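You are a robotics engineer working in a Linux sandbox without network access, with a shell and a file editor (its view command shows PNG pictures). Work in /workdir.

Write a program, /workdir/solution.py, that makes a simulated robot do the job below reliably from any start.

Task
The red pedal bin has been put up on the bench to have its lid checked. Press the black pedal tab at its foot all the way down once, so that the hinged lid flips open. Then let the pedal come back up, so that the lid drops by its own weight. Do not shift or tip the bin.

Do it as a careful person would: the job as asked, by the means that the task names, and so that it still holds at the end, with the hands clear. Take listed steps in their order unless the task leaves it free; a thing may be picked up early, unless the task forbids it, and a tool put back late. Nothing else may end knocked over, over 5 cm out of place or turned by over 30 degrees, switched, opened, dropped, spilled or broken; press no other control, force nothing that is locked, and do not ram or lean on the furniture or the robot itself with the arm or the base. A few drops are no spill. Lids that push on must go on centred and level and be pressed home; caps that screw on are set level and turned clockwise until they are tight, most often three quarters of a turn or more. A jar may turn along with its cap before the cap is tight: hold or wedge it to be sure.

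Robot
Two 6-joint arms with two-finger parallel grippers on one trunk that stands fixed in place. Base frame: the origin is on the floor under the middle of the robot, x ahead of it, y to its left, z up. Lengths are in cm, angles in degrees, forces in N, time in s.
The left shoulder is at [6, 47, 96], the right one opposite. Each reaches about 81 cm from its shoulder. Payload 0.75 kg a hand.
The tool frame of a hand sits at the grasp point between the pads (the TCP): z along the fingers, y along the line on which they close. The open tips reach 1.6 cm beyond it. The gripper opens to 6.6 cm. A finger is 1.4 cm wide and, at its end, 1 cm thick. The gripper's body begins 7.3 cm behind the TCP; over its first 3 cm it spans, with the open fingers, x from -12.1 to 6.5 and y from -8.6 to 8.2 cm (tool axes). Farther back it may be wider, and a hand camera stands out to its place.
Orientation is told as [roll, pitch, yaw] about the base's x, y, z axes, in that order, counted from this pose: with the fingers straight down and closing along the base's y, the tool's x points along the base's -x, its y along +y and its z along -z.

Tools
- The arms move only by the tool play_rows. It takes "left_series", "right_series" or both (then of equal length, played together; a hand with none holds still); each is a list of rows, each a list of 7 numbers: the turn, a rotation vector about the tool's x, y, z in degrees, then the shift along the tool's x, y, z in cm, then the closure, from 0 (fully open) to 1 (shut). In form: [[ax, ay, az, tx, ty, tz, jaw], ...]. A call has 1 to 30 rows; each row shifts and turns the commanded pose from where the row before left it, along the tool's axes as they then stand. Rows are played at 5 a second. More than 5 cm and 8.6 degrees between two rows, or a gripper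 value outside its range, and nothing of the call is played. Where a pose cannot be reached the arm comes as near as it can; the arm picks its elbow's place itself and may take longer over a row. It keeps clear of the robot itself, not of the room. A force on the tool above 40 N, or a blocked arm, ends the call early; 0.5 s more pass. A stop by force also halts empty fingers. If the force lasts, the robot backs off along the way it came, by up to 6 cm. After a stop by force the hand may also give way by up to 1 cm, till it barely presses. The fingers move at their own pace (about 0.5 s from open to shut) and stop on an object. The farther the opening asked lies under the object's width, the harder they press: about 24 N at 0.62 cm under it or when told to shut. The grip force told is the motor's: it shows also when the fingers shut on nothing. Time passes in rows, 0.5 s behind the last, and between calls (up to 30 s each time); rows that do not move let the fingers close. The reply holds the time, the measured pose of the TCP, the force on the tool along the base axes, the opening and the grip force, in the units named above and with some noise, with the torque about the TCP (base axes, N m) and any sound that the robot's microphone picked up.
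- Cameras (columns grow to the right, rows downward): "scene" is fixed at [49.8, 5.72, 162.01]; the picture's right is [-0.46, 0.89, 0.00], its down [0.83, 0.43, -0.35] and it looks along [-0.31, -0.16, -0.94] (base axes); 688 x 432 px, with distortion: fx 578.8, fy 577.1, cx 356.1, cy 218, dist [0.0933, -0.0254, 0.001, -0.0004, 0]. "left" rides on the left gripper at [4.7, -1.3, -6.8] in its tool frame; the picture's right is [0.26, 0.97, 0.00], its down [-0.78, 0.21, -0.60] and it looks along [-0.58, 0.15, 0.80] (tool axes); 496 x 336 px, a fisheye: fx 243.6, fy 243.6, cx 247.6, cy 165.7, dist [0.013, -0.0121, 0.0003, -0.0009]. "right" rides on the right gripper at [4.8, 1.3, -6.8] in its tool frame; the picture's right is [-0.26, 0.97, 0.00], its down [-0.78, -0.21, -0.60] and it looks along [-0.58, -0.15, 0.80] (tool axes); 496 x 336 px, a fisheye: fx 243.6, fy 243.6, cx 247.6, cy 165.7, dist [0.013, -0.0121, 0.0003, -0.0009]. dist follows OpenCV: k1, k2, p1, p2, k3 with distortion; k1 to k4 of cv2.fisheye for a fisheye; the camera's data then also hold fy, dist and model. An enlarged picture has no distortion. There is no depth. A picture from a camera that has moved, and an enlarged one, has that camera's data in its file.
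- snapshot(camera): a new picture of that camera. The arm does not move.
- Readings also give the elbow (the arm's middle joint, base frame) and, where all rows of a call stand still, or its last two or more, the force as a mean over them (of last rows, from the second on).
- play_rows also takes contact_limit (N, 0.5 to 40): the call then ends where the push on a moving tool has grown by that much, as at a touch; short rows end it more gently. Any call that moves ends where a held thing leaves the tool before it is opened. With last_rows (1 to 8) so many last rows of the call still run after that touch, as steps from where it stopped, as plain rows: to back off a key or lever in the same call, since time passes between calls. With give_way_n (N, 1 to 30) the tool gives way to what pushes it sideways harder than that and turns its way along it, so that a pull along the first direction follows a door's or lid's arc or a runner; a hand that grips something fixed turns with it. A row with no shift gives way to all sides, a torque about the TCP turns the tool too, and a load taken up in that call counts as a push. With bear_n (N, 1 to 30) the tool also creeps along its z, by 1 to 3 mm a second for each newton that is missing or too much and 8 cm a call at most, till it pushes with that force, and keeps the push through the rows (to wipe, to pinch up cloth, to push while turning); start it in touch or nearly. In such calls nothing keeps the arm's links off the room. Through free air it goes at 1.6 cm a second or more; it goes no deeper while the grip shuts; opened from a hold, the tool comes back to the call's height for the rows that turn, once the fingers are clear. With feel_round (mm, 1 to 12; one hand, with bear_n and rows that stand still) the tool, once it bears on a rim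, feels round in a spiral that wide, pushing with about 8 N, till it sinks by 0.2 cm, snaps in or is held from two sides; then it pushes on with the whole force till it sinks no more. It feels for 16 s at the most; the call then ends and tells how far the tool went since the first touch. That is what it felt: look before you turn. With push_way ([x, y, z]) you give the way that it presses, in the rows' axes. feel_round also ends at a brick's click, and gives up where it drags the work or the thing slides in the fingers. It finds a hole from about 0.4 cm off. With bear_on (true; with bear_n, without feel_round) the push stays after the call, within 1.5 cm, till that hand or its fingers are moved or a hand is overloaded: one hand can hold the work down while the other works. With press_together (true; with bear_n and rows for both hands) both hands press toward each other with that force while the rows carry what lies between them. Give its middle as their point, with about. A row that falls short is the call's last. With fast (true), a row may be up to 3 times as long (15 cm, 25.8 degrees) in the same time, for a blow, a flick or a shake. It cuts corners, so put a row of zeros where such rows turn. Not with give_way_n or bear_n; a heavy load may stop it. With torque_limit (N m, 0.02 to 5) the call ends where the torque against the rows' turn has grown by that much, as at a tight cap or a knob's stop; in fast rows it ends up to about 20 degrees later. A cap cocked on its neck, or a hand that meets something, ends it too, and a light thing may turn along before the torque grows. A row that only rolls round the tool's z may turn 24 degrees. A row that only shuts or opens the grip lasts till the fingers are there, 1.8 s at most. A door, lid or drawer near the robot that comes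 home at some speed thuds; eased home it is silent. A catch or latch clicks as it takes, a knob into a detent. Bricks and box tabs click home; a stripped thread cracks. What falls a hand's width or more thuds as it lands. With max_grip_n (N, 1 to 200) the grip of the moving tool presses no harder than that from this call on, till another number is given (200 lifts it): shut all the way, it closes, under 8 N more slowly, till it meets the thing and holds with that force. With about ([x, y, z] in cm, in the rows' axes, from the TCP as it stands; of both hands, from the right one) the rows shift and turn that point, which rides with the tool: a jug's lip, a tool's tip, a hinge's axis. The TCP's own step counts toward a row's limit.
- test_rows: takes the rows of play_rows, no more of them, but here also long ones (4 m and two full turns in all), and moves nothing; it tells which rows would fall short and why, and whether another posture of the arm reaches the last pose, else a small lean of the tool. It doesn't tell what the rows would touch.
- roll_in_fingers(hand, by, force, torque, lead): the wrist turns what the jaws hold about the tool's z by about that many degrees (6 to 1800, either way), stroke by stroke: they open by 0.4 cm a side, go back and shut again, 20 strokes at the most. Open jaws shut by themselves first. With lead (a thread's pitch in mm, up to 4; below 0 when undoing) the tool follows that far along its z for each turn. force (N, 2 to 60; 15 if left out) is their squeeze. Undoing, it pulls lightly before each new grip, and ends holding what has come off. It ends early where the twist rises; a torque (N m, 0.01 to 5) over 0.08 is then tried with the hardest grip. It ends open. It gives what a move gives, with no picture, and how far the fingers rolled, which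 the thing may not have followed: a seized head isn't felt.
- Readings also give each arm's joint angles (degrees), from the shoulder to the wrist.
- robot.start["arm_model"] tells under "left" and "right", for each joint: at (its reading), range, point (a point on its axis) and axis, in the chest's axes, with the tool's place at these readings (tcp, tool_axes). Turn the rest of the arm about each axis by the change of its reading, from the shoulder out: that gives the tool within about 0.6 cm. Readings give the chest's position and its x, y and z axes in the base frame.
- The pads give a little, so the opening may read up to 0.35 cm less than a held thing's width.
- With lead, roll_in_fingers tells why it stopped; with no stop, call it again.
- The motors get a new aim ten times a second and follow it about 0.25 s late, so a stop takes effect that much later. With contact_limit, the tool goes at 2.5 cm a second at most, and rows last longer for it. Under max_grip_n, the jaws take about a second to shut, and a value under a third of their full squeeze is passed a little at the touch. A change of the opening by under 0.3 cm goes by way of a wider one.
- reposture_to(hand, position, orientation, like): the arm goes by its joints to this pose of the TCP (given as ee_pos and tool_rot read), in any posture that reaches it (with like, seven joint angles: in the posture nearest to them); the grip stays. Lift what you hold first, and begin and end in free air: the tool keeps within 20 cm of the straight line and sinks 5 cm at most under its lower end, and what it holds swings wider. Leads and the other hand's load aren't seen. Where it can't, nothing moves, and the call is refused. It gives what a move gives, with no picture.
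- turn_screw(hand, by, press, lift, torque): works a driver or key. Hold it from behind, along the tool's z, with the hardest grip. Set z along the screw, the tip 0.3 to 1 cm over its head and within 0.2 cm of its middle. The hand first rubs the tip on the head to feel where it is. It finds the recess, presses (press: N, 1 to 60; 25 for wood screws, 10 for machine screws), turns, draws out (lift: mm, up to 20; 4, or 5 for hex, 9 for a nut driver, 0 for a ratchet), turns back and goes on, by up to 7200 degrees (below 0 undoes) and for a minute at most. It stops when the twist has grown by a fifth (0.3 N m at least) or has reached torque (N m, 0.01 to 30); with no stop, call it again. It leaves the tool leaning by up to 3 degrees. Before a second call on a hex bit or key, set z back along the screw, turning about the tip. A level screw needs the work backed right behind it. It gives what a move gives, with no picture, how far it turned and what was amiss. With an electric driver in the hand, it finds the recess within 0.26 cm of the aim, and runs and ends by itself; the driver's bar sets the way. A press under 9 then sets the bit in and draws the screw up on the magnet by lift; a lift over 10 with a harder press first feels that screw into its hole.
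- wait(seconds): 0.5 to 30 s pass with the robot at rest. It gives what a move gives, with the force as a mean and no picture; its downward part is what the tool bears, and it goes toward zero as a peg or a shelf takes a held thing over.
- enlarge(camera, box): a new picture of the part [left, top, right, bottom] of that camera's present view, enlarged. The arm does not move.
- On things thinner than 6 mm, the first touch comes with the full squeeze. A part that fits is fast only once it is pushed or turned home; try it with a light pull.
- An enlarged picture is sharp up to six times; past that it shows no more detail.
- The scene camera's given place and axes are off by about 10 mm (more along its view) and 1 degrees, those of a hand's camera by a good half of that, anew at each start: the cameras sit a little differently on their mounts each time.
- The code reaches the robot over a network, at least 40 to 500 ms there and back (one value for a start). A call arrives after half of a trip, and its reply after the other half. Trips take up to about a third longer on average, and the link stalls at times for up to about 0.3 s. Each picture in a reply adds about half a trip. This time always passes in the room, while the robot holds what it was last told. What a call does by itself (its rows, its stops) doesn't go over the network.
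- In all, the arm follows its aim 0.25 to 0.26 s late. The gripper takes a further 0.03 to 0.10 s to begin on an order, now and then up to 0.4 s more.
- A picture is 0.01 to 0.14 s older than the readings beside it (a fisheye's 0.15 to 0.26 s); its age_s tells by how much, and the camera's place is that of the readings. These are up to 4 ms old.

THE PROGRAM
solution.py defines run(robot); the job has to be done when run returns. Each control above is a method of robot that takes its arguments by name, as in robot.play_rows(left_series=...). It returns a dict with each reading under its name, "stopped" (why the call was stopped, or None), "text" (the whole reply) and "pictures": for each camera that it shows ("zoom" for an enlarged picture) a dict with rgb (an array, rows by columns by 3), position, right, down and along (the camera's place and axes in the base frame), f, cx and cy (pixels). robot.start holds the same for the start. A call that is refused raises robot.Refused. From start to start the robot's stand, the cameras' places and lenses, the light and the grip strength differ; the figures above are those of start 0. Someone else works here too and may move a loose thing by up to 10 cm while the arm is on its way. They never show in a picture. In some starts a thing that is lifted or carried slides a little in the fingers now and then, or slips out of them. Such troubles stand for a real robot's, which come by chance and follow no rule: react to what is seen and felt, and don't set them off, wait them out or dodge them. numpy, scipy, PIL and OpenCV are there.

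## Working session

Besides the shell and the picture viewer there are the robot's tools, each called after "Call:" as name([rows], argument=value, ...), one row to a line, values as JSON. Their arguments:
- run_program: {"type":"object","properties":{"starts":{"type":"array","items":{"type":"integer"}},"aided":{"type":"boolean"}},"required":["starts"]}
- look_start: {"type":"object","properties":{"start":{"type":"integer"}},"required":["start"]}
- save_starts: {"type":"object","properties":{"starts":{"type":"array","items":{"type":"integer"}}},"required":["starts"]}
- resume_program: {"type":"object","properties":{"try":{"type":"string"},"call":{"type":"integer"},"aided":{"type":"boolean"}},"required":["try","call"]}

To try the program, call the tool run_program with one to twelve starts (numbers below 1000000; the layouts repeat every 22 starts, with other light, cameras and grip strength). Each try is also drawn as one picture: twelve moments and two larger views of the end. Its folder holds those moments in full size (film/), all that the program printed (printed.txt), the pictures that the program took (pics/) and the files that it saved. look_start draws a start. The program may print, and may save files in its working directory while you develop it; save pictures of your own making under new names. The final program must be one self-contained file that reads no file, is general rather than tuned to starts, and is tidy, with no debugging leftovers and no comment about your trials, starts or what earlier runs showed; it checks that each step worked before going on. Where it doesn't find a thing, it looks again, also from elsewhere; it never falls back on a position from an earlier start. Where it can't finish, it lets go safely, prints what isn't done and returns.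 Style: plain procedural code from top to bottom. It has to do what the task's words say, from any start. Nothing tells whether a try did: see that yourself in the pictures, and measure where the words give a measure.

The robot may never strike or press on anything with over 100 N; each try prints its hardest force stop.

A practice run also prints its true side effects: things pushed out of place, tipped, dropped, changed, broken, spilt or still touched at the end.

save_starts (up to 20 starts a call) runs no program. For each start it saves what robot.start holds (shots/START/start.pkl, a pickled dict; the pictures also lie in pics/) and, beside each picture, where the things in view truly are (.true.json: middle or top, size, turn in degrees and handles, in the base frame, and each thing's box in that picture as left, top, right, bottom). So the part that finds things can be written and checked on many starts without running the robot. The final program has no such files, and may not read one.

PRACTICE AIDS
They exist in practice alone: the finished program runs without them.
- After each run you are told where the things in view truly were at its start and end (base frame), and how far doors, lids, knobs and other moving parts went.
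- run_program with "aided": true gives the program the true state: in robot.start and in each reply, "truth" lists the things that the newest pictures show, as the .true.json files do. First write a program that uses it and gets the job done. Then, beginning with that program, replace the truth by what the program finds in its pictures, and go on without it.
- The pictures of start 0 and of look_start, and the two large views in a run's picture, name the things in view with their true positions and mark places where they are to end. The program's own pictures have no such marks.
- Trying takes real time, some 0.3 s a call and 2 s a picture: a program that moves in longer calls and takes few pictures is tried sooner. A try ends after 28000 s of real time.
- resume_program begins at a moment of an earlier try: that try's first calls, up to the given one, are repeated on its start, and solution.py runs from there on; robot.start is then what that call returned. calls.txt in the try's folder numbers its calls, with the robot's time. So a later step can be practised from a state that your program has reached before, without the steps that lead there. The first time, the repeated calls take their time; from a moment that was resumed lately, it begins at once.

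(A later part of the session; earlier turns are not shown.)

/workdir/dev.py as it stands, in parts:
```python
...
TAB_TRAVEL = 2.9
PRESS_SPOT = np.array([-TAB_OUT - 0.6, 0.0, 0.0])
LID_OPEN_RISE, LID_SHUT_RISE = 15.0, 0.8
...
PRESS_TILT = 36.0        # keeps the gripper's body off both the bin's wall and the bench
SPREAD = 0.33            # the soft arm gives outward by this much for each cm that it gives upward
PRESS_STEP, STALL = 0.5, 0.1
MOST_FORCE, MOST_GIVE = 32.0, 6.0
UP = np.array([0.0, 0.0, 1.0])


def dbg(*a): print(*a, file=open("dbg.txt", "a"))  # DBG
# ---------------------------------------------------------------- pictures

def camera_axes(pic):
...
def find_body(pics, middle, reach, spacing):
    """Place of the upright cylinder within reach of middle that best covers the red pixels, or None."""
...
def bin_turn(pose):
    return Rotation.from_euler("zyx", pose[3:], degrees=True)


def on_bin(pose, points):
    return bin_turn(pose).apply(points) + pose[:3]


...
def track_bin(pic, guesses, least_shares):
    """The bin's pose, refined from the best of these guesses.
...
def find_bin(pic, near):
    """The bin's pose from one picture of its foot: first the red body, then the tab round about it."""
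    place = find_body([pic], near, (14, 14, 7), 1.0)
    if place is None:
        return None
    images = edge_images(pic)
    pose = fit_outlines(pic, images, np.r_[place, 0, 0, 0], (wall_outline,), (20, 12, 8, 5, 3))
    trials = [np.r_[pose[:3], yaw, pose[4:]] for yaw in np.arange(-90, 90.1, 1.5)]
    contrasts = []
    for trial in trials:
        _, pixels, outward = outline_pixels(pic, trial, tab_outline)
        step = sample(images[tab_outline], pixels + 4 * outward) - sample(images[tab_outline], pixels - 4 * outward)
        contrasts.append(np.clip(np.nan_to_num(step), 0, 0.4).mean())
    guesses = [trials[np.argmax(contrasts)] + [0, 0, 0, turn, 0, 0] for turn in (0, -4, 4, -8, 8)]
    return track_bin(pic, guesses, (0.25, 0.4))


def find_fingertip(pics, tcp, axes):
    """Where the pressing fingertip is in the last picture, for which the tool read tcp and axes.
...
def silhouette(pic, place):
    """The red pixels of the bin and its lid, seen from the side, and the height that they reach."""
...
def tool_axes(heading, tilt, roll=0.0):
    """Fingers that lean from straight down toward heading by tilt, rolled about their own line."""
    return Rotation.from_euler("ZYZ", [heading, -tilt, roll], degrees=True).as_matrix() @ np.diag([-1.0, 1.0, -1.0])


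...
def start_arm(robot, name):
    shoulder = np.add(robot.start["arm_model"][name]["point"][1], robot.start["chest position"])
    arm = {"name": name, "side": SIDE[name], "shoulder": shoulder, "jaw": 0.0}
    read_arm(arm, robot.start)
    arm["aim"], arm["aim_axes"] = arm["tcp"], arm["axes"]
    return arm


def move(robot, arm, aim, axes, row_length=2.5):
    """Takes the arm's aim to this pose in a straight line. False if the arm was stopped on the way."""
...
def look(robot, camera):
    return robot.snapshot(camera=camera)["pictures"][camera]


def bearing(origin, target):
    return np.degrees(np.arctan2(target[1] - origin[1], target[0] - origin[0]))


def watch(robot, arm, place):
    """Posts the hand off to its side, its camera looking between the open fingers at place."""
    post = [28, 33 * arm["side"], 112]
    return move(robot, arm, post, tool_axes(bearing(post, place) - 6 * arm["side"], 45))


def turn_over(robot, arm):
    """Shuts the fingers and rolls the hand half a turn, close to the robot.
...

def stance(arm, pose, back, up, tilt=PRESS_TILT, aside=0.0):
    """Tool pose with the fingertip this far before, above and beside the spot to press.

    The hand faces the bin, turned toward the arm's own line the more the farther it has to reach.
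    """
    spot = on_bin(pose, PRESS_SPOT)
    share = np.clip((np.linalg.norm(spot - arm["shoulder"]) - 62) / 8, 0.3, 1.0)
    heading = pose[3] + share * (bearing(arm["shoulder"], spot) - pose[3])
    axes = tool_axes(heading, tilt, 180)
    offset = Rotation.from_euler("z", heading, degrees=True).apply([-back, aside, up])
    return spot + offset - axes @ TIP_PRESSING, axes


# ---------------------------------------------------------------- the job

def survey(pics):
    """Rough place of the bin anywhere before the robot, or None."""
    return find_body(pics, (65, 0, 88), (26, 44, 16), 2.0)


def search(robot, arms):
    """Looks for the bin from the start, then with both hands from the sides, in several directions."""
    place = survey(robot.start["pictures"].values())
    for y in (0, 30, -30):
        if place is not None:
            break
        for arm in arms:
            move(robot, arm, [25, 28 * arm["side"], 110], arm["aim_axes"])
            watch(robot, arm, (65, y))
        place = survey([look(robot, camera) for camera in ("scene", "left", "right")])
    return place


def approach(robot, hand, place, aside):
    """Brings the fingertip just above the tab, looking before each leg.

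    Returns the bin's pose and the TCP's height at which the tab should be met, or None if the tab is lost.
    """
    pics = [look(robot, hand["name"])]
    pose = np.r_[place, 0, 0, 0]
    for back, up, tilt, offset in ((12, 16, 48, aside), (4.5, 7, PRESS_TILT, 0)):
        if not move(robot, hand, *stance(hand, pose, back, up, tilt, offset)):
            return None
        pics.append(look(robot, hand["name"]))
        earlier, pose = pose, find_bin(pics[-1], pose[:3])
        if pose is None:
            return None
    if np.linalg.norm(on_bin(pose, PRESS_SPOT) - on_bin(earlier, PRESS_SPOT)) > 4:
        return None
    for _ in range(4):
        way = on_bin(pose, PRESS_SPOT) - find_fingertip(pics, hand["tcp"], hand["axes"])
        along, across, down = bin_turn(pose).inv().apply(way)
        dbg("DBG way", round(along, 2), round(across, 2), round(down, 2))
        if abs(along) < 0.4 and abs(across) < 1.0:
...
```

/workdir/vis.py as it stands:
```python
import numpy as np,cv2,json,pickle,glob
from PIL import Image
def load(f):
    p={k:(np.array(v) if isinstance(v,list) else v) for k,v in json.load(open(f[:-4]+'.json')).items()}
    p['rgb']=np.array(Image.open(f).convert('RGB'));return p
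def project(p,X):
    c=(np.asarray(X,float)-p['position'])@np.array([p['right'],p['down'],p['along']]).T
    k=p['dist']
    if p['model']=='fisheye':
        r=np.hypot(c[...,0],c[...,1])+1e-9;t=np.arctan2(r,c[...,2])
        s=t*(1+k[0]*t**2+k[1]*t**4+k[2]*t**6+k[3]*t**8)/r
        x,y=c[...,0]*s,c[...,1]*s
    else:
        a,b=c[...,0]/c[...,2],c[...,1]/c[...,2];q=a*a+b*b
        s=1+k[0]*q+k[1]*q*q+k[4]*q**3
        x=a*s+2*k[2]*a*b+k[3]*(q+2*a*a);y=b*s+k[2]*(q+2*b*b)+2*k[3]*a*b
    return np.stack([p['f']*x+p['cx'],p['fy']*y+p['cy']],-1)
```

View /workdir/pics/m1.png

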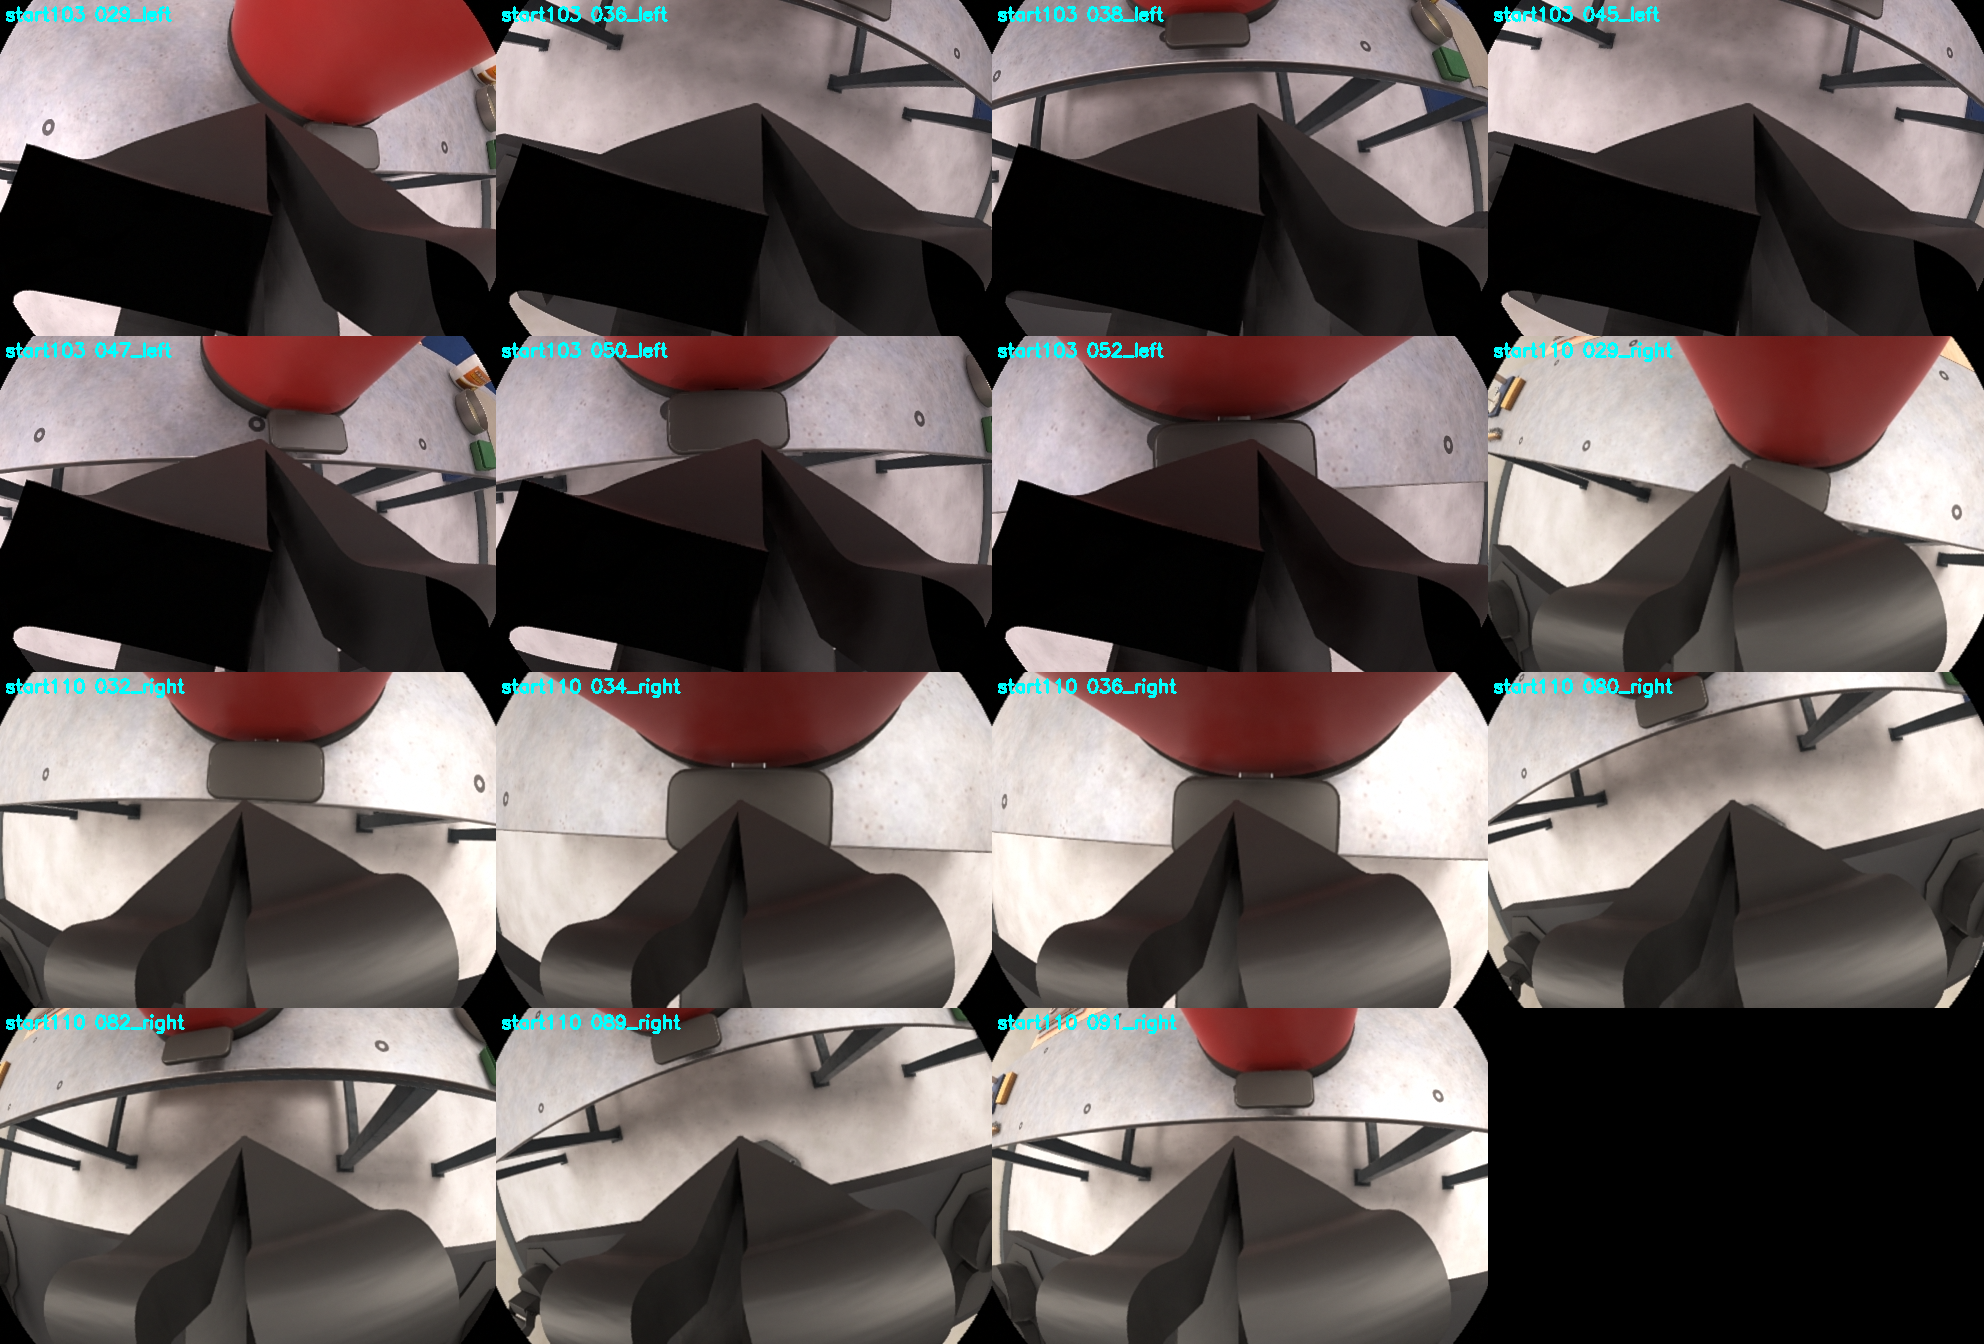

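```bash
cd /workdir; python - <<'E'
s=open('dev.py').read()
s='\n'.join(l for l in s.split('\n') if 'DBG' not in l)
s=s.replace("place = find_body([pic], near, (14, 14, 7), 1.0)","place = find_body([pic], near, (14, 14, 10), 1.0)")
s=s.replace('''    post = [28, 33 * arm["side"], 112]
    return move(robot, arm, post, tool_axes(bearing(post, place) - 6 * arm["side"], 45))
''','''    post = [28, 33 * arm["side"], 112]
    axes = tool_axes(bearing(post, place) - 6 * arm["side"], 45)
    return move(robot, arm, post, arm["aim_axes"]) and move(robot, arm, post, axes)
''')
s=s.replace('''def stance(arm, pose, back, up, tilt=PRESS_TILT, aside=0.0):
    """Tool pose with the fingertip this far before, above and beside the spot to press.
''','''def stance(arm, pose, back, up, tilt):
    """Tool pose with the fingertip this far before and above the spot to press.
''')
s=s.replace("apply([-back, aside, up])","apply([-back, 0, up])")
head=s[:s.index('# ---------------------------------------------------------------- the job')]
tail='''# ---------------------------------------------------------------- the job

def search(robot, arms, pics):
    """Rough place of the bin in these pictures; failing that, these hands look about for it. None if not found."""
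    place = find_body(pics, *BENCH_GRID)
    for y in (0, 30, -30):
        if place is not None:
            break
        for arm in arms:
            watch(robot, arm, (65, y))
        place = find_body([look(robot, "scene")] + [look(robot, arm["name"]) for arm in arms], *BENCH_GRID)
    return place


def approach(robot, hand, place):
    """Brings the fingertip just above the tab, looking before each leg.

    Returns the bin's pose and the TCP's height at which the tab should be met, or None if the tab is lost.
    """
    pics = [look(robot, hand["name"])]
    pose = np.r_[place, 0, 0, 0]
    for back, up, tilt in ((12, 16, 48), (4.5, 7, PRESS_TILT)):
        if not move(robot, hand, *stance(hand, pose, back, up, tilt)):
            return None
        pics.append(look(robot, hand["name"]))
        earlier, pose = pose, find_bin(pics[-1], pose[:3])
        if pose is None:
            return None
    if np.linalg.norm(on_bin(pose, PRESS_SPOT) - on_bin(earlier, PRESS_SPOT)) > 4:
        return None
    for _ in range(5):
        way = on_bin(pose, PRESS_SPOT) - find_fingertip(pics, hand["tcp"], hand["axes"])
        along, across, down = bin_turn(pose).inv().apply(way)
        if abs(along) < 0.4 and abs(across) < 1.0:
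            return pose, hand["tcp"][2] + down
        shift = Rotation.from_euler("z", pose[3], degrees=True).apply([along, across, min(0, down + 3.5)])
        if not move(robot, hand, hand["aim"] + shift, hand["aim_axes"], 1.0):
            return None
        pics.append(look(robot, hand["name"]))
        pose = track_bin(pics[-1], [pose], (0.45, 0.15))  # the fingers hide most of the tab by now
        if pose is None:
            return None
    return None


def view_lid(robot, camera, place):
    """The watching hand's view of the bin, with the height that the lid reaches (nan if it is not seen)."""
    mask, height = silhouette(look(robot, camera), place)
    return {"camera": camera, "place": place, "mask": mask, "height": height}


def lid_rise(robot, shut):
    """How much higher the lid reaches now than in the view of it shut."""
    return view_lid(robot, shut["camera"], shut["place"])["height"] - shut["height"]


def stroke(robot, hand, hover, rise, row_length):
    """One step up or down below the hover, drawing the aim in as the arm gives, so as not to drag the bin."""
    outward = (hover["tcp"] - hand["shoulder"]) * [1, 1, 0]
    give = (hand["tcp"] - hand["aim"])[2] - (hover["tcp"] - hover["aim"])[2]
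    aim = hover["aim"] - SPREAD * give * outward / np.linalg.norm(outward)
    aim[2] = hand["aim"][2] + rise
    return move(robot, hand, aim, hand["aim_axes"], row_length)


def press(robot, hand, hover, tab_height, shut):
    """Goes down step by step until the hand stalls with the lid wide open.

    Tells how far the pedal went: "down", "partly", or "missed" if the lid stayed shut.
    """
    for _ in range(40):
        height = hand["tcp"][2]
        if not stroke(robot, hand, hover, -PRESS_STEP, 0.3):
            break
        stalled, too_deep = height - hand["tcp"][2] < STALL, hand["tcp"][2] < tab_height - 2.5
        if stalled or too_deep:
            rise = lid_rise(robot, shut)
            if stalled and rise > LID_OPEN_RISE:
                return "down"
            if too_deep and rise < LID_SHUT_RISE:
                break
        if hand["push"] > MOST_FORCE or (hand["tcp"] - hand["aim"])[2] > MOST_GIVE:
            break
    return "missed" if lid_rise(robot, shut) < LID_SHUT_RISE else "partly"


def release(robot, hand, hover):
    """Lets the pedal up gently, until the fingertip is off it."""
    clear = hand["tcp"][2] + TAB_TRAVEL + 1.0
    for _ in range(30):
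        if hand["tcp"][2] > clear:
            break
        stroke(robot, hand, hover, PRESS_STEP, 0.12)


def withdraw(robot, hand):
    """Draws the hand back along its fingers, then up and away. False if it did not get clear of the bin."""
    move(robot, hand, hand["aim"] - 6 * hand["aim_axes"][:, 2], hand["aim_axes"], 1.0)
    return move(robot, hand, [28, 12 * hand["side"], 108], tool_axes(0, 25, 180))


def run(robot):
    left, right = start_arm(robot, "left"), start_arm(robot, "right")
    place = search(robot, [left, right], robot.start["pictures"].values())
    if place is None:
        print("Not done: the red bin was not found; the pedal is not pressed.")
        return

    hand, watcher = (left, right) if place[1] > 0 else (right, left)
    if not (watch(robot, watcher, place) and turn_over(robot, hand)):
        print("Not done: an arm was stopped on its way; the pedal is not pressed.")
        return

    outcome = "missed"
    for viewpoint in VIEWPOINTS:
        place = search(robot, [watcher], [look(robot, "scene"), look(robot, watcher["name"])])
        if place is None or not watch(robot, watcher, place):
            continue
        found = approach(robot, hand, place + viewpoint)
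        if found is not None:
            pose, tab_height = found
            shut = view_lid(robot, watcher["name"], pose[:2])
            if np.isfinite(shut["height"]):
                hover = dict(hand)
                outcome = press(robot, hand, hover, tab_height, shut)
                release(robot, hand, hover)
        if not withdraw(robot, hand):
            print("Not done: the hand was stopped as it drew back from the bin.")
            return
        if outcome != "missed":
            break
    if outcome != "down":
        print("Not done: the pedal " + ("did not go all the way down." if outcome == "partly" else "was not reached."))
        return

    for _ in range(3):
        end = view_lid(robot, shut["camera"], shut["place"])
        if abs(end["height"] - shut["height"]) < LID_SHUT_RISE:
            break
        robot.wait(seconds=2)
    else:
        print("Not done: the pedal was pressed and let go, but the lid is not seen shut.")
        return
    if (end["mask"] ^ shut["mask"]).sum() > 0.12 * shut["mask"].sum():
        print("The lid opened and dropped shut, but the bin seems to have shifted.")
        return
    print("Done: the pedal went all the way down once, the lid opened and has dropped shut.")
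'''
s=head+tail
s=s.replace('''UP = np.array([0.0, 0.0, 1.0])
''','''UP = np.array([0.0, 0.0, 1.0])

# The search: middle, reach and spacing of the places tried, and how each approach shifts its first look at the tab.
BENCH_GRID = (65, 0, 88), (26, 44, 16), 2.0
VIEWPOINTS = (0, 0, 0), (0, 0, 2), (-4, 3, 2), (4, -3, 2), (0, 0, 5)
''')
open('solution.py','w').write(s)
E
python -c "import solution"; python -m pyflakes solution.py 2>/dev/null; awk 'length>120' solution.py; sed -n 1,45p solution.py; grep -n -i "dbg\|open(" solution.py; cp solution.py final_candidate.py
```

```text
"""Press the red bin's pedal all the way down once, then let it up so that the lid drops shut.

The nearer hand presses with its shut fingertips, guided by its own camera.
The other hand stands off to the side and watches the lid.
Lengths are in cm, angles in degrees, forces in N.
"""
import cv2
import numpy as np
from scipy.ndimage import map_coordinates
from scipy.optimize import least_squares
from scipy.spatial.transform import Rotation

# The bin's shape. Its frame lies on its axis, level with the top of the pedal tab, which points along -x.
# A pose of the bin is [x, y, z, yaw, pitch, roll]; pitch and roll take up the camera's own error.
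RADIUS = 12.35
WALL_FOOT, LID_TOP = -1.8, 32.0
TAB_OUT, TAB_HALF, TAB_CORNER, TAB_THICK = 15.2, np.array([2.5, 4.7]), 1.3, 0.6
TAB_TRAVEL = 2.9
PRESS_SPOT = np.array([-TAB_OUT - 0.6, 0.0, 0.0])
LID_OPEN_RISE, LID_SHUT_RISE = 15.0, 0.8

# The robot. The shut fingertips end in an edge: the camera sees one end of it, the other end presses.
SIDE = {"left": 1, "right": -1}
TIP_SEEN, TIP_PRESSING = np.array([0.7, 0.0, 1.7]), np.array([-0.7, 0.0, 1.7])
PRESS_TILT = 36.0        # keeps the gripper's body off both the bin's wall and the bench
SPREAD = 0.33            # the soft arm gives outward by this much for each cm that it gives upward
PRESS_STEP, STALL = 0.5, 0.1
MOST_FORCE, MOST_GIVE = 32.0, 6.0
UP = np.array([0.0, 0.0, 1.0])

# The search: middle, reach and spacing of the places tried, and how each approach shifts its first look at the tab.
BENCH_GRID = (65, 0, 88), (26, 44, 16), 2.0
VIEWPOINTS = (0, 0, 0), (0, 0, 2), (-4, 3, 2), (4, -3, 2), (0, 0, 5)


# ---------------------------------------------------------------- pictures

def camera_axes(pic):
    return np.array([pic["right"], pic["down"], pic["along"]], float)


def fisheye_gain(pic, angle):
    return np.polyval([*pic["dist"][::-1], 1.0], angle ** 2)
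```

Call:
run_program(starts=[1000,1001,1002,1003,1004,1005,1006,1007,1008,1009,1010,1011])

```text
start 1000: the program ran to its end; ended at 74 s after 60 calls; force stops 0; side effects: none; picture: runs/009_start1000/film.png
truly, at the start (base frame, cm): rag bin pedal middle [48.0, -5.0, 85.9], turned to -0.0 degrees (shut 0.0, open 6.0); rag bin middle [63.0, -5.0, 99.2], turned -90.0 degrees; rag bin lid middle [62.9, -5.0, 118.3], turned to -0.0 degrees (shut 0.0, open 94.0)
truly, at the end (base frame, cm): rag bin pedal middle [48.0, -5.0, 85.9], turned to -0.0 degrees (shut 0.0, open 6.0); rag bin lid middle [62.9, -5.0, 118.3], turned to -0.0 degrees (shut 0.0, open 94.0); rag bin middle [63.0, -5.0, 99.2], turned -90.0 degrees
truly, parts that move: rag bin pedal turns from 0 (shut) to 6 (open) degrees: -0 at the start, -0 to 6.5 on the way, -0 at the end; rag bin lid turns from 0 (shut) to 94 (open) degrees: -0 at the start, -0 to 39.1 on the way, -0 at the end
Done: the pedal went all the way down once, the lid opened and has dropped shut.

start 1001: the program ran to its end; ended at 74 s after 61 calls; force stops 0; side effects: none; picture: runs/009_start1001/film.png
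truly, at the start (base frame, cm): rag bin pedal middle [48.0, 0.0, 85.9], turned to -0.0 degrees (shut 0.0, open 6.0); rag bin lid middle [62.9, 0.0, 118.3], turned to -0.0 degrees (shut 0.0, open 94.0); rag bin middle [63.0, 0.0, 99.2], turned -90.0 degrees
truly, at the end (base frame, cm): rag bin pedal middle [48.0, 0.0, 85.9], turned to -0.0 degrees (shut 0.0, open 6.0); rag bin lid middle [62.9, 0.0, 118.3], turned to -0.0 degrees (shut 0.0, open 94.0); oiling sponge middle [50.5, -50.0, 83.6]; rag bin middle [63.0, 0.0, 99.2], turned -90.0 degrees
truly, parts that move: rag bin pedal turns from 0 (shut) to 6 (open) degrees: -0 at the start, -0 to 6.5 on the way, -0 at the end; rag bin lid turns from 0 (shut) to 94 (open) degrees: -0 at the start, -0 to 42.2 on the way, -0 at the end
Done: the pedal went all the way down once, the lid opened and has dropped shut.

start 1002: the program ran to its end; ended at 74 s after 59 calls; force stops 0; side effects: none; picture: runs/009_start1002/film.png
truly, at the start (base frame, cm): rag bin pedal middle [48.0, -5.0, 85.9], turned to -0.0 degrees (shut 0.0, open 6.0); rag bin lid middle [62.9, -5.0, 118.3], turned to -0.0 degrees (shut 0.0, open 94.0); rag bin middle [63.0, -5.0, 99.2], turned -90.0 degrees
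truly, at the end (base frame, cm): rag bin pedal middle [48.0, -5.0, 85.9], turned to -0.0 degrees (shut 0.0, open 6.0); rag bin lid middle [62.9, -5.0, 118.3], turned to -0.0 degrees (shut 0.0, open 94.0); rag bin middle [63.0, -5.0, 99.2], turned -90.0 degrees
truly, parts that move: rag bin pedal turns from 0 (shut) to 6 (open) degrees: -0 at the start, -0 to 6.5 on the way, -0 at the end; rag bin lid turns from 0 (shut) to 94 (open) degrees: -0 at the start, -0 to 38.4 on the way, -0 at the end
Done: the pedal went all the way down once, the lid opened and has dropped shut.

start 1003: the program ran to its end; ended at 75 s after 59 calls; force stops 0; side effects: none; picture: runs/009_start1003/film.png
truly, at the start (base frame, cm): rag bin pedal middle [48.0, 0.0, 85.9], turned to -0.0 degrees (shut 0.0, open 6.0); rag bin middle [63.0, 0.0, 99.2], turned -90.0 degrees; rag bin lid middle [62.9, 0.0, 118.3], turned to -0.0 degrees (shut 0.0, open 94.0)
truly, at the end (base frame, cm): rag bin pedal middle [48.0, 0.0, 85.9], turned to -0.0 degrees (shut 0.0, open 6.0); rag bin lid middle [62.9, 0.0, 118.3], turned to -0.0 degrees (shut 0.0, open 94.0); rag bin middle [63.0, 0.0, 99.2], turned -90.0 degrees
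truly, parts that move: rag bin pedal turns from 0 (shut) to 6 (open) degrees: -0 at the start, -0 to 6.5 on the way, -0 at the end; rag bin lid turns from 0 (shut) to 94 (open) degrees: -0 at the start, -0 to 42.6 on the way, -0 at the end
Done: the pedal went all the way down once, the lid opened and has dropped shut.

start 1004: the program ran to its end; ended at 78 s after 61 calls; force stops 0; side effects: none; picture: runs/009_start1004/film.png
truly, at the start (base frame, cm): rag bin pedal middle [48.0, 0.0, 85.9], turned to -0.0 degrees (shut 0.0, open 6.0); rag bin middle [63.0, 0.0, 99.2], turned -90.0 degrees; rag bin lid middle [62.9, 0.0, 118.3], turned to -0.0 degrees (shut 0.0, open 94.0)
truly, at the end (base frame, cm): rag bin pedal middle [48.0, 0.0, 85.9], turned to -0.0 degrees (shut 0.0, open 6.0); rag bin lid middle [62.9, 0.0, 118.3], turned to -0.0 degrees (shut 0.0, open 94.0); rag bin middle [63.0, 0.0, 99.2], turned -90.0 degrees
truly, parts that move: rag bin pedal turns from 0 (shut) to 6 (open) degrees: -0 at the start, -0 to 6.5 on the way, -0 at the end; rag bin lid turns from 0 (shut) to 94 (open) degrees: -0 at the start, -0 to 41.5 on the way, -0 at the end
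Done: the pedal went all the way down once, the lid opened and has dropped shut.

start 1005: the program ran to its end; ended at 72 s after 60 calls; force stops 0; side effects: none; picture: runs/009_start1005/film.png
truly, at the start (base frame, cm): rag bin pedal middle [48.0, 0.0, 85.9], turned to -0.0 degrees (shut 0.0, open 6.0); rag bin middle [63.0, 0.0, 99.2], turned -90.0 degrees; rag bin lid middle [62.9, 0.0, 118.3], turned to -0.0 degrees (shut 0.0, open 94.0)
truly, at the end (base frame, cm): rag bin pedal middle [48.0, 0.0, 85.9], turned to -0.0 degrees (shut 0.0, open 6.0); rag bin lid middle [62.9, 0.0, 118.3], turned to -0.0 degrees (shut 0.0, open 94.0); rag bin middle [63.0, 0.0, 99.2], turned -90.0 degrees
truly, parts that move: rag bin pedal turns from 0 (shut) to 6 (open) degrees: -0 at the start, -0 to 6.5 on the way, -0 at the end; rag bin lid turns from 0 (shut) to 94 (open) degrees: -0 at the start, -0 to 40.9 on the way, -0 at the end
Done: the pedal went all the way down once, the lid opened and has dropped shut.

start 1006: the program ran to its end; ended at 77 s after 58 calls; force stops 0; side effects: none; picture: runs/009_start1006/film.png
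truly, at the start (base frame, cm): rag bin pedal middle [48.0, 0.0, 85.9], turned to -0.0 degrees (shut 0.0, open 6.0); rag bin middle [63.0, 0.0, 99.2], turned -90.0 degrees; rag bin lid middle [62.9, 0.0, 118.3], turned to -0.0 degrees (shut 0.0, open 94.0); oiling sponge middle [50.5, -50.0, 83.6]
truly, at the end (base frame, cm): rag bin pedal middle [48.0, 0.0, 85.9], turned to -0.0 degrees (shut 0.0, open 6.0); rag bin lid middle [62.9, 0.0, 118.3], turned to -0.0 degrees (shut 0.0, open 94.0); rag bin middle [63.0, 0.0, 99.2], turned -90.0 degrees
truly, parts that move: rag bin pedal turns from 0 (shut) to 6 (open) degrees: -0 at the start, -0 to 6.5 on the way, -0 at the end; rag bin lid turns from 0 (shut) to 94 (open) degrees: -0 at the start, -0 to 42.4 on the way, -0 at the end
Done: the pedal went all the way down once, the lid opened and has dropped shut.

start 1007: the program ran to its end; ended at 103 s after 59 calls; force stops 0; side effects: none; picture: runs/009_start1007/film.png
truly, at the start (base frame, cm): rag bin pedal middle [48.0, 0.0, 85.9], turned to -0.0 degrees (shut 0.0, open 6.0); rag bin middle [63.0, 0.0, 99.2], turned -90.0 degrees; rag bin lid middle [62.9, 0.0, 118.3], turned to -0.0 degrees (shut 0.0, open 94.0)
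truly, at the end (base frame, cm): rag bin pedal middle [48.0, 0.0, 85.9], turned to -0.0 degrees (shut 0.0, open 6.0); rag bin lid middle [62.9, 0.0, 118.3], turned to -0.0 degrees (shut 0.0, open 94.0); rag bin middle [63.0, 0.0, 99.2], turned -90.0 degrees
truly, parts that move: rag bin pedal turns from 0 (shut) to 6 (open) degrees: -0 at the start, -0 to 6.5 on the way, -0 at the end; rag bin lid turns from 0 (shut) to 94 (open) degrees: -0 at the start, -0 to 40.1 on the way, -0 at the end
Done: the pedal went all the way down once, the lid opened and has dropped shut.

start 1008: the program ran to its end; ended at 89 s after 58 calls; force stops 0; side effects: none; picture: runs/009_start1008/film.png
truly, at the start (base frame, cm): rag bin pedal middle [48.0, 0.0, 85.9], turned to -0.0 degrees (shut 0.0, open 6.0); rag bin lid middle [62.9, 0.0, 118.3], turned to -0.0 degrees (shut 0.0, open 94.0); rag bin middle [63.0, 0.0, 99.2], turned -90.0 degrees
truly, at the end (base frame, cm): rag bin pedal middle [48.0, 0.0, 85.9], turned to -0.0 degrees (shut 0.0, open 6.0); rag bin lid middle [62.9, 0.0, 118.3], turned to -0.0 degrees (shut 0.0, open 94.0); oiling sponge middle [50.5, -50.0, 83.6]; rag bin middle [63.0, 0.0, 99.2], turned -90.0 degrees
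truly, parts that move: rag bin pedal turns from 0 (shut) to 6 (open) degrees: -0 at the start, -0 to 6.5 on the way, -0 at the end; rag bin lid turns from 0 (shut) to 94 (open) degrees: -0 at the start, -0 to 40.9 on the way, -0 at the end
Done: the pedal went all the way down once, the lid opened and has dropped shut.

start 1009: the program ran to its end; ended at 73 s after 60 calls; force stops 0; side effects: none; picture: runs/009_start1009/film.png
truly, at the start (base frame, cm): rag bin pedal middle [48.0, 0.0, 85.9], turned to -0.0 degrees (shut 0.0, open 6.0); rag bin lid middle [62.9, 0.0, 118.3], turned to -0.0 degrees (shut 0.0, open 94.0); rag bin middle [63.0, 0.0, 99.2], turned -90.0 degrees
truly, at the end (base frame, cm): rag bin pedal middle [48.0, 0.0, 85.9], turned to -0.0 degrees (shut 0.0, open 6.0); rag bin lid middle [62.9, 0.0, 118.3], turned to -0.0 degrees (shut 0.0, open 94.0); rag bin middle [63.0, 0.0, 99.2], turned -90.0 degrees
truly, parts that move: rag bin pedal turns from 0 (shut) to 6 (open) degrees: -0 at the start, -0 to 6.5 on the way, -0 at the end; rag bin lid turns from 0 (shut) to 94 (open) degrees: -0 at the start, -0 to 41.1 on the way, -0 at the end
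Done: the pedal went all the way down once, the lid opened and has dropped shut.

start 1010: the program ran to its end; ended at 78 s after 60 calls; force stops 0; side effects: none; picture: runs/009_start1010/film.png
truly, at the start (base frame, cm): rag bin pedal middle [48.0, 0.0, 85.9], turned to -0.0 degrees (shut 0.0, open 6.0); rag bin lid middle [62.9, 0.0, 118.3], turned to -0.0 degrees (shut 0.0, open 94.0); rag bin middle [63.0, 0.0, 99.2], turned -90.0 degrees
truly, at the end (base frame, cm): rag bin pedal middle [48.0, 0.0, 85.9], turned to -0.0 degrees (shut 0.0, open 6.0); rag bin lid middle [62.9, 0.0, 118.3], turned to -0.0 degrees (shut 0.0, open 94.0); rag bin middle [63.0, 0.0, 99.2], turned -90.0 degrees; oiling sponge middle [50.5, -50.0, 83.6]
truly, parts that move: rag bin pedal turns from 0 (shut) to 6 (open) degrees: -0 at the start, -0 to 6.5 on the way, -0 at the end; rag bin lid turns from 0 (shut) to 94 (open) degrees: -0 at the start, -0 to 42.2 on the way, -0 at the end
Done: the pedal went all the way down once, the lid opened and has dropped shut.

start 1011: the program ran to its end; ended at 96 s after 60 calls; force stops 0; side effects: none; picture: runs/009_start1011/film.png
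truly, at the start (base frame, cm): rag bin pedal middle [48.0, 0.0, 85.9], turned to -0.0 degrees (shut 0.0, open 6.0); rag bin middle [63.0, 0.0, 99.2], turned -90.0 degrees; rag bin lid middle [62.9, 0.0, 118.3], turned to -0.0 degrees (shut 0.0, open 94.0)
truly, at the end (base frame, cm): rag bin pedal middle [48.0, 0.0, 85.9], turned to -0.0 degrees (shut 0.0, open 6.0); rag bin lid middle [62.9, 0.0, 118.3], turned to -0.0 degrees (shut 0.0, open 94.0); rag bin middle [63.0, 0.0, 99.2], turned -90.0 degrees
truly, parts that move: rag bin pedal turns from 0 (shut) to 6 (open) degrees: -0 at the start, -0 to 6.5 on the way, -0 at the end; rag bin lid turns from 0 (shut) to 94 (open) degrees: -0 at the start, -0 to 42.6 on the way, -0 at the end
Done: the pedal went all the way down once, the lid opened and has dropped shut.
```

Call:
run_program(starts=[1012,1013,1014,1015,1016,1017,1018,1019,1020,1021,52800,77003])

```text
start 1012: the program ran to its end; ended at 92 s after 67 calls; force stops 0; side effects: none; picture: runs/010_start1012/film.png
truly, at the start (base frame, cm): rag bin pedal middle [43.0, -5.0, 85.9], turned to -0.0 degrees (shut 0.0, open 6.0); rag bin middle [58.0, -5.0, 99.2], turned -90.0 degrees; rag bin lid middle [57.9, -5.0, 118.3], turned to -0.0 degrees (shut 0.0, open 94.0); oiling sponge middle [45.5, -55.0, 83.6]; open oil tin middle [56.5, -54.0, 84.0], turned -90.0 degrees
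truly, at the end (base frame, cm): rag bin pedal middle [43.0, -5.0, 85.9], turned to -0.0 degrees (shut 0.0, open 6.0); rag bin lid middle [57.9, -5.0, 118.3], turned to -0.0 degrees (shut 0.0, open 94.0); rag bin middle [58.0, -5.0, 99.2], turned -90.0 degrees
truly, parts that move: rag bin pedal turns from 0 (shut) to 6 (open) degrees: -0 at the start, -0 to 6.5 on the way, -0 at the end; rag bin lid turns from 0 (shut) to 94 (open) degrees: -0 at the start, -0 to 41.5 on the way, -0 at the end
Done: the pedal went all the way down once, the lid opened and has dropped shut.

start 1013: the program ran to its end; ended at 78 s after 58 calls; force stops 0; side effects: none; picture: runs/010_start1013/film.png
truly, at the start (base frame, cm): rag bin pedal middle [48.0, -5.0, 85.9], turned to -0.0 degrees (shut 0.0, open 6.0); rag bin lid middle [62.9, -5.0, 118.3], turned to -0.0 degrees (shut 0.0, open 94.0); rag bin middle [63.0, -5.0, 99.2], turned -90.0 degrees
truly, at the end (base frame, cm): rag bin pedal middle [48.0, -5.0, 85.9], turned to -0.0 degrees (shut 0.0, open 6.0); rag bin lid middle [62.9, -5.0, 118.3], turned to -0.0 degrees (shut 0.0, open 94.0); rag bin middle [63.0, -5.0, 99.2], turned -90.0 degrees
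truly, parts that move: rag bin pedal turns from 0 (shut) to 6 (open) degrees: -0 at the start, -0 to 6.5 on the way, -0 at the end; rag bin lid turns from 0 (shut) to 94 (open) degrees: -0 at the start, -0 to 43.1 on the way, -0 at the end
Done: the pedal went all the way down once, the lid opened and has dropped shut.

start 1014: the program ran to its end; ended at 81 s after 65 calls; force stops 0; side effects: none; picture: runs/010_start1014/film.png
truly, at the start (base frame, cm): rag bin pedal middle [48.0, 0.0, 85.9], turned to -0.0 degrees (shut 0.0, open 6.0); rag bin lid middle [62.9, 0.0, 118.3], turned to -0.0 degrees (shut 0.0, open 94.0); rag bin middle [63.0, 0.0, 99.2], turned -90.0 degrees
truly, at the end (base frame, cm): rag bin pedal middle [48.0, 0.0, 85.9], turned to -0.0 degrees (shut 0.0, open 6.0); rag bin lid middle [62.9, 0.0, 118.3], turned to -0.0 degrees (shut 0.0, open 94.0); rag bin middle [63.0, 0.0, 99.2], turned -90.0 degrees
truly, parts that move: rag bin pedal turns from 0 (shut) to 6 (open) degrees: -0 at the start, -0 to 6.5 on the way, -0 at the end; rag bin lid turns from 0 (shut) to 94 (open) degrees: -0 at the start, -0 to 39.2 on the way, -0 at the end
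Done: the pedal went all the way down once, the lid opened and has dropped shut.

start 1015: the program ran to its end; ended at 95 s after 59 calls; force stops 0; side effects: none; picture: runs/010_start1015/film.png
truly, at the start (base frame, cm): rag bin pedal middle [43.0, -5.0, 85.9], turned to -0.0 degrees (shut 0.0, open 6.0); rag bin lid middle [57.9, -5.0, 118.3], turned to -0.0 degrees (shut 0.0, open 94.0); rag bin middle [58.0, -5.0, 99.2], turned -90.0 degrees
truly, at the end (base frame, cm): rag bin pedal middle [43.0, -5.0, 85.9], turned to -0.0 degrees (shut 0.0, open 6.0); rag bin lid middle [57.9, -5.0, 118.3], turned to -0.0 degrees (shut 0.0, open 94.0); rag bin middle [58.0, -5.0, 99.2], turned -90.0 degrees
truly, parts that move: rag bin pedal turns from 0 (shut) to 6 (open) degrees: -0 at the start, -0 to 6.5 on the way, -0 at the end; rag bin lid turns from 0 (shut) to 94 (open) degrees: -0 at the start, -0 to 41.7 on the way, -0 at the end
Done: the pedal went all the way down once, the lid opened and has dropped shut.

start 1016: the program ran to its end; ended at 77 s after 64 calls; force stops 0; side effects: none; picture: runs/010_start1016/film.png
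truly, at the start (base frame, cm): rag bin pedal middle [48.0, -5.0, 85.9], turned to -0.0 degrees (shut 0.0, open 6.0); rag bin middle [63.0, -5.0, 99.2], turned -90.0 degrees; rag bin lid middle [62.9, -5.0, 118.3], turned to -0.0 degrees (shut 0.0, open 94.0)
truly, at the end (base frame, cm): rag bin pedal middle [48.0, -5.0, 85.9], turned to -0.0 degrees (shut 0.0, open 6.0); rag bin lid middle [62.9, -5.0, 118.3], turned to -0.0 degrees (shut 0.0, open 94.0); rag bin middle [63.0, -5.0, 99.2], turned -90.0 degrees
truly, parts that move: rag bin pedal turns from 0 (shut) to 6 (open) degrees: -0 at the start, -0 to 6.5 on the way, -0 at the end; rag bin lid turns from 0 (shut) to 94 (open) degrees: -0 at the start, -0 to 35.2 on the way, -0 at the end
Done: the pedal went all the way down once, the lid opened and has dropped shut.

start 1017: the program ran to its end; ended at 77 s after 62 calls; force stops 0; side effects: none; picture: runs/010_start1017/film.png
truly, at the start (base frame, cm): rag bin pedal middle [48.0, 0.0, 85.9], turned to -0.0 degrees (shut 0.0, open 6.0); rag bin lid middle [62.9, 0.0, 118.3], turned to -0.0 degrees (shut 0.0, open 94.0); rag bin middle [63.0, 0.0, 99.2], turned -90.0 degrees; oiling sponge middle [50.5, -50.0, 83.6]
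truly, at the end (base frame, cm): rag bin pedal middle [48.0, 0.0, 85.9], turned to -0.0 degrees (shut 0.0, open 6.0); rag bin lid middle [62.9, 0.0, 118.3], turned to -0.0 degrees (shut 0.0, open 94.0); rag bin middle [63.0, 0.0, 99.2], turned -90.0 degrees
truly, parts that move: rag bin pedal turns from 0 (shut) to 6 (open) degrees: -0 at the start, -0 to 6.5 on the way, -0 at the end; rag bin lid turns from 0 (shut) to 94 (open) degrees: -0 at the start, -0 to 42.5 on the way, -0 at the end
Done: the pedal went all the way down once, the lid opened and has dropped shut.

start 1018: the program ran to its end; ended at 89 s after 57 calls; force stops 0; side effects: none; picture: runs/010_start1018/film.png
truly, at the start (base frame, cm): rag bin pedal middle [43.0, -5.0, 85.9], turned to -0.0 degrees (shut 0.0, open 6.0); rag bin middle [58.0, -5.0, 99.2], turned -90.0 degrees; rag bin lid middle [57.9, -5.0, 118.3], turned to -0.0 degrees (shut 0.0, open 94.0)
truly, at the end (base frame, cm): rag bin pedal middle [43.0, -5.0, 85.9], turned to -0.0 degrees (shut 0.0, open 6.0); rag bin lid middle [57.9, -5.0, 118.3], turned to -0.0 degrees (shut 0.0, open 94.0); rag bin middle [58.0, -5.0, 99.2], turned -90.0 degrees
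truly, parts that move: rag bin pedal turns from 0 (shut) to 6 (open) degrees: -0 at the start, -0 to 6.5 on the way, -0 at the end; rag bin lid turns from 0 (shut) to 94 (open) degrees: -0 at the start, -0 to 43.7 on the way, -0 at the end
Done: the pedal went all the way down once, the lid opened and has dropped shut.

start 1019: the program ran to its end; ended at 83 s after 60 calls; force stops 0; side effects: none; picture: runs/010_start1019/film.png
truly, at the start (base frame, cm): rag bin pedal middle [48.0, -5.0, 85.9], turned to -0.0 degrees (shut 0.0, open 6.0); rag bin middle [63.0, -5.0, 99.2], turned -90.0 degrees; rag bin lid middle [62.9, -5.0, 118.3], turned to -0.0 degrees (shut 0.0, open 94.0)
truly, at the end (base frame, cm): rag bin pedal middle [48.0, -5.0, 85.9], turned to -0.0 degrees (shut 0.0, open 6.0); rag bin lid middle [62.9, -5.0, 118.3], turned to -0.0 degrees (shut 0.0, open 94.0); rag bin middle [63.0, -5.0, 99.2], turned -90.0 degrees
truly, parts that move: rag bin pedal turns from 0 (shut) to 6 (open) degrees: -0 at the start, -0 to 6.5 on the way, -0 at the end; rag bin lid turns from 0 (shut) to 94 (open) degrees: -0 at the start, -0 to 43 on the way, -0 at the end
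Done: the pedal went all the way down once, the lid opened and has dropped shut.

start 1020: the program ran to its end; ended at 76 s after 59 calls; force stops 0; side effects: none; picture: runs/010_start1020/film.png
truly, at the start (base frame, cm): rag bin pedal middle [48.0, 0.0, 85.9], turned to -0.0 degrees (shut 0.0, open 6.0); rag bin lid middle [62.9, 0.0, 118.3], turned to -0.0 degrees (shut 0.0, open 94.0); rag bin middle [63.0, 0.0, 99.2], turned -90.0 degrees
truly, at the end (base frame, cm): rag bin pedal middle [48.0, 0.0, 85.9], turned to -0.0 degrees (shut 0.0, open 6.0); rag bin lid middle [62.9, 0.0, 118.3], turned to -0.0 degrees (shut 0.0, open 94.0); rag bin middle [63.0, 0.0, 99.2], turned -90.0 degrees
truly, parts that move: rag bin pedal turns from 0 (shut) to 6 (open) degrees: -0 at the start, -0 to 6.5 on the way, -0 at the end; rag bin lid turns from 0 (shut) to 94 (open) degrees: -0 at the start, -0 to 38.5 on the way, -0 at the end
Done: the pedal went all the way down once, the lid opened and has dropped shut.

start 1021: the program ran to its end; ended at 70 s after 57 calls; force stops 0; side effects: none; picture: runs/010_start1021/film.png
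truly, at the start (base frame, cm): rag bin pedal middle [43.0, -5.0, 85.9], turned to -0.0 degrees (shut 0.0, open 6.0); rag bin middle [58.0, -5.0, 99.2], turned -90.0 degrees; rag bin lid middle [57.9, -5.0, 118.3], turned to -0.0 degrees (shut 0.0, open 94.0)
truly, at the end (base frame, cm): rag bin pedal middle [43.0, -5.0, 85.9], turned to -0.0 degrees (shut 0.0, open 6.0); rag bin lid middle [57.9, -5.0, 118.3], turned to -0.0 degrees (shut 0.0, open 94.0); rag bin middle [58.0, -5.0, 99.2], turned -90.0 degrees
truly, parts that move: rag bin pedal turns from 0 (shut) to 6 (open) degrees: -0 at the start, -0 to 6.5 on the way, -0 at the end; rag bin lid turns from 0 (shut) to 94 (open) degrees: -0 at the start, -0 to 39.6 on the way, -0 at the end
Done: the pedal went all the way down once, the lid opened and has dropped shut.

start 52800: the program ran to its end; ended at 82 s after 62 calls; force stops 0; side effects: none; picture: runs/010_start52800/film.png
truly, at the start (base frame, cm): rag bin pedal middle [43.0, -5.0, 85.9], turned to -0.0 degrees (shut 0.0, open 6.0); rag bin middle [58.0, -5.0, 99.2], turned -90.0 degrees; rag bin lid middle [57.9, -5.0, 118.3], turned to -0.0 degrees (shut 0.0, open 94.0); oiling sponge middle [45.5, -55.0, 83.6]; open oil tin middle [56.5, -54.0, 84.0], turned -90.0 degrees
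truly, at the end (base frame, cm): rag bin pedal middle [43.0, -5.0, 85.9], turned to -0.0 degrees (shut 0.0, open 6.0); rag bin lid middle [57.9, -5.0, 118.3], turned to -0.0 degrees (shut 0.0, open 94.0); rag bin middle [58.0, -5.0, 99.2], turned -90.0 degrees
truly, parts that move: rag bin pedal turns from 0 (shut) to 6 (open) degrees: -0 at the start, -0 to 6.5 on the way, -0 at the end; rag bin lid turns from 0 (shut) to 94 (open) degrees: -0 at the start, -0 to 43.4 on the way, -0 at the end
Done: the pedal went all the way down once, the lid opened and has dropped shut.

start 77003: the program ran to its end; ended at 98 s after 61 calls; force stops 0; side effects: none; picture: runs/010_start77003/film.png
truly, at the start (base frame, cm): rag bin pedal middle [43.0, -5.0, 85.9], turned to -0.0 degrees (shut 0.0, open 6.0); rag bin middle [58.0, -5.0, 99.2], turned -90.0 degrees; rag bin lid middle [57.9, -5.0, 118.3], turned to -0.0 degrees (shut 0.0, open 94.0); oiling sponge middle [45.5, -55.0, 83.6]; open oil tin middle [56.5, -54.0, 84.0], turned -90.0 degrees; degreaser spray middle [67.0, -57.0, 95.5], turned -90.0 degrees
truly, at the end (base frame, cm): rag bin pedal middle [43.0, -4.9, 85.9], turned to -0.0 degrees (shut 0.0, open 6.0); rag bin lid middle [57.9, -5.0, 118.3], turned to -0.0 degrees (shut 0.0, open 94.0); rag bin middle [58.0, -5.0, 99.2], turned -90.0 degrees
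truly, parts that move: rag bin pedal turns from 0 (shut) to 6 (open) degrees: -0 at the start, -0 to 6.5 on the way, -0 at the end; rag bin lid turns from 0 (shut) to 94 (open) degrees: -0 at the start, -0 to 43 on the way, -0 at the end
Done: the pedal went all the way down once, the lid opened and has dropped shut.
```

```bash
cd /workdir; cat > chk.py <<'E'
import solution as S,glob,sys,numpy as np,cv2
from vis import load
from PIL import Image
ims=[]
for d in sorted(sum((glob.glob(a) for a in sys.argv[1:]),[])):
    fs=sorted(glob.glob(d+'/pics/*.png'));w=fs[-1].split('_')[-1]
    fs=[f for f in fs if f.endswith(w)][2:];ps=[load(f) for f in fs]
    h=np.array([S.silhouette(p,(61,-2))[1] for p in ps]);h-=h[0]
    print(d,w,h.round(1))
    pair=np.hstack([ps[k]['rgb'][::-1,::-1][:,130:360] for k in (h.argmax(),-1)]).copy()
    cv2.putText(pair,d.split('start')[1],(5,22),0,0.7,(0,255,255),2);ims.append(cv2.resize(pair,None,fx=.75,fy=.75))
while len(ims)%4: ims.append(ims[0]*0)
Image.fromarray(np.vstack([np.hstack(ims[k:k+4]) for k in range(0,len(ims),4)])).save('pics/chk.png')
E
python chk.py 'runs/009_*' 'runs/010_*'
```

```text
runs/009_start1000 left.png [ 0.  -0.   0.3 17.2 17.8  0. ]
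runs/009_start1001 right.png [ 0.   0.  -0.  -0.   0.6 17.2  0. ]
runs/009_start1002 left.png [ 0.  -0.  -0.  17.9 18.  -0. ]
runs/009_start1003 left.png [ 0.   0.   0.1  0.1  0.7 18.4  0.1]
runs/009_start1004 left.png [ 0.  -0.1 -0.   0.3 18.1 -0.1]
runs/009_start1005 left.png [ 0.  -0.   0.3 18.1 18.1 -0.1]
runs/009_start1006 left.png [ 0.  -0.  18.1 18.1 -0. ]
runs/009_start1007 left.png [ 0.   0.   0.1  1.1 17.6  0. ]
runs/009_start1008 right.png [ 0.  -0.   0.  17.3 -0.2]
runs/009_start1009 left.png [ 0.  -0.   0.4 18.4 18.5  0.1]
runs/009_start1010 right.png [ 0.  -0.   0.2 17.  17.  -0.1]
runs/009_start1011 left.png [ 0.   0.1  0.1  0.1 17.2  0.1]
runs/010_start1012 left.png [ 0.  -0.  -0.   8.7 13.8 17.5 18.6 18.6 -0.1]
runs/010_start1013 left.png [ 0.  -0.   4.  16.9  0. ]
runs/010_start1014 left.png [ 0.   0.  -0.1  0.   4.4  8.6 17.5 17.5 -0.1]
runs/010_start1015 left.png [ 0.  -0.1  0.6 18.9 18.8  0. ]
runs/010_start1016 left.png [ 0.  -0.1 -0.1 16.4 17.7 17.8 -0.1]
runs/010_start1017 left.png [ 0.  -0.1 -0.1  0.1 17.8 17.9 -0.2]
runs/010_start1018 left.png [ 0.  -0.  -0.  19.1  0. ]
runs/010_start1019 left.png [ 0.  -0.  -0.1 17.7 17.7 -0. ]
runs/010_start1020 left.png [ 0.   0.1  0.1 18.7  0. ]
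runs/010_start1021 left.png [ 0.  -0.  -0.1 -0.1 18.2 -0. ]
runs/010_start52800 left.png [ 0.   0.1  0.5 18.  18.8 18.8  0. ]
runs/010_start77003 left.png [ 0.   0.   0.3 19.1 19.1 19.  -0. ]
```

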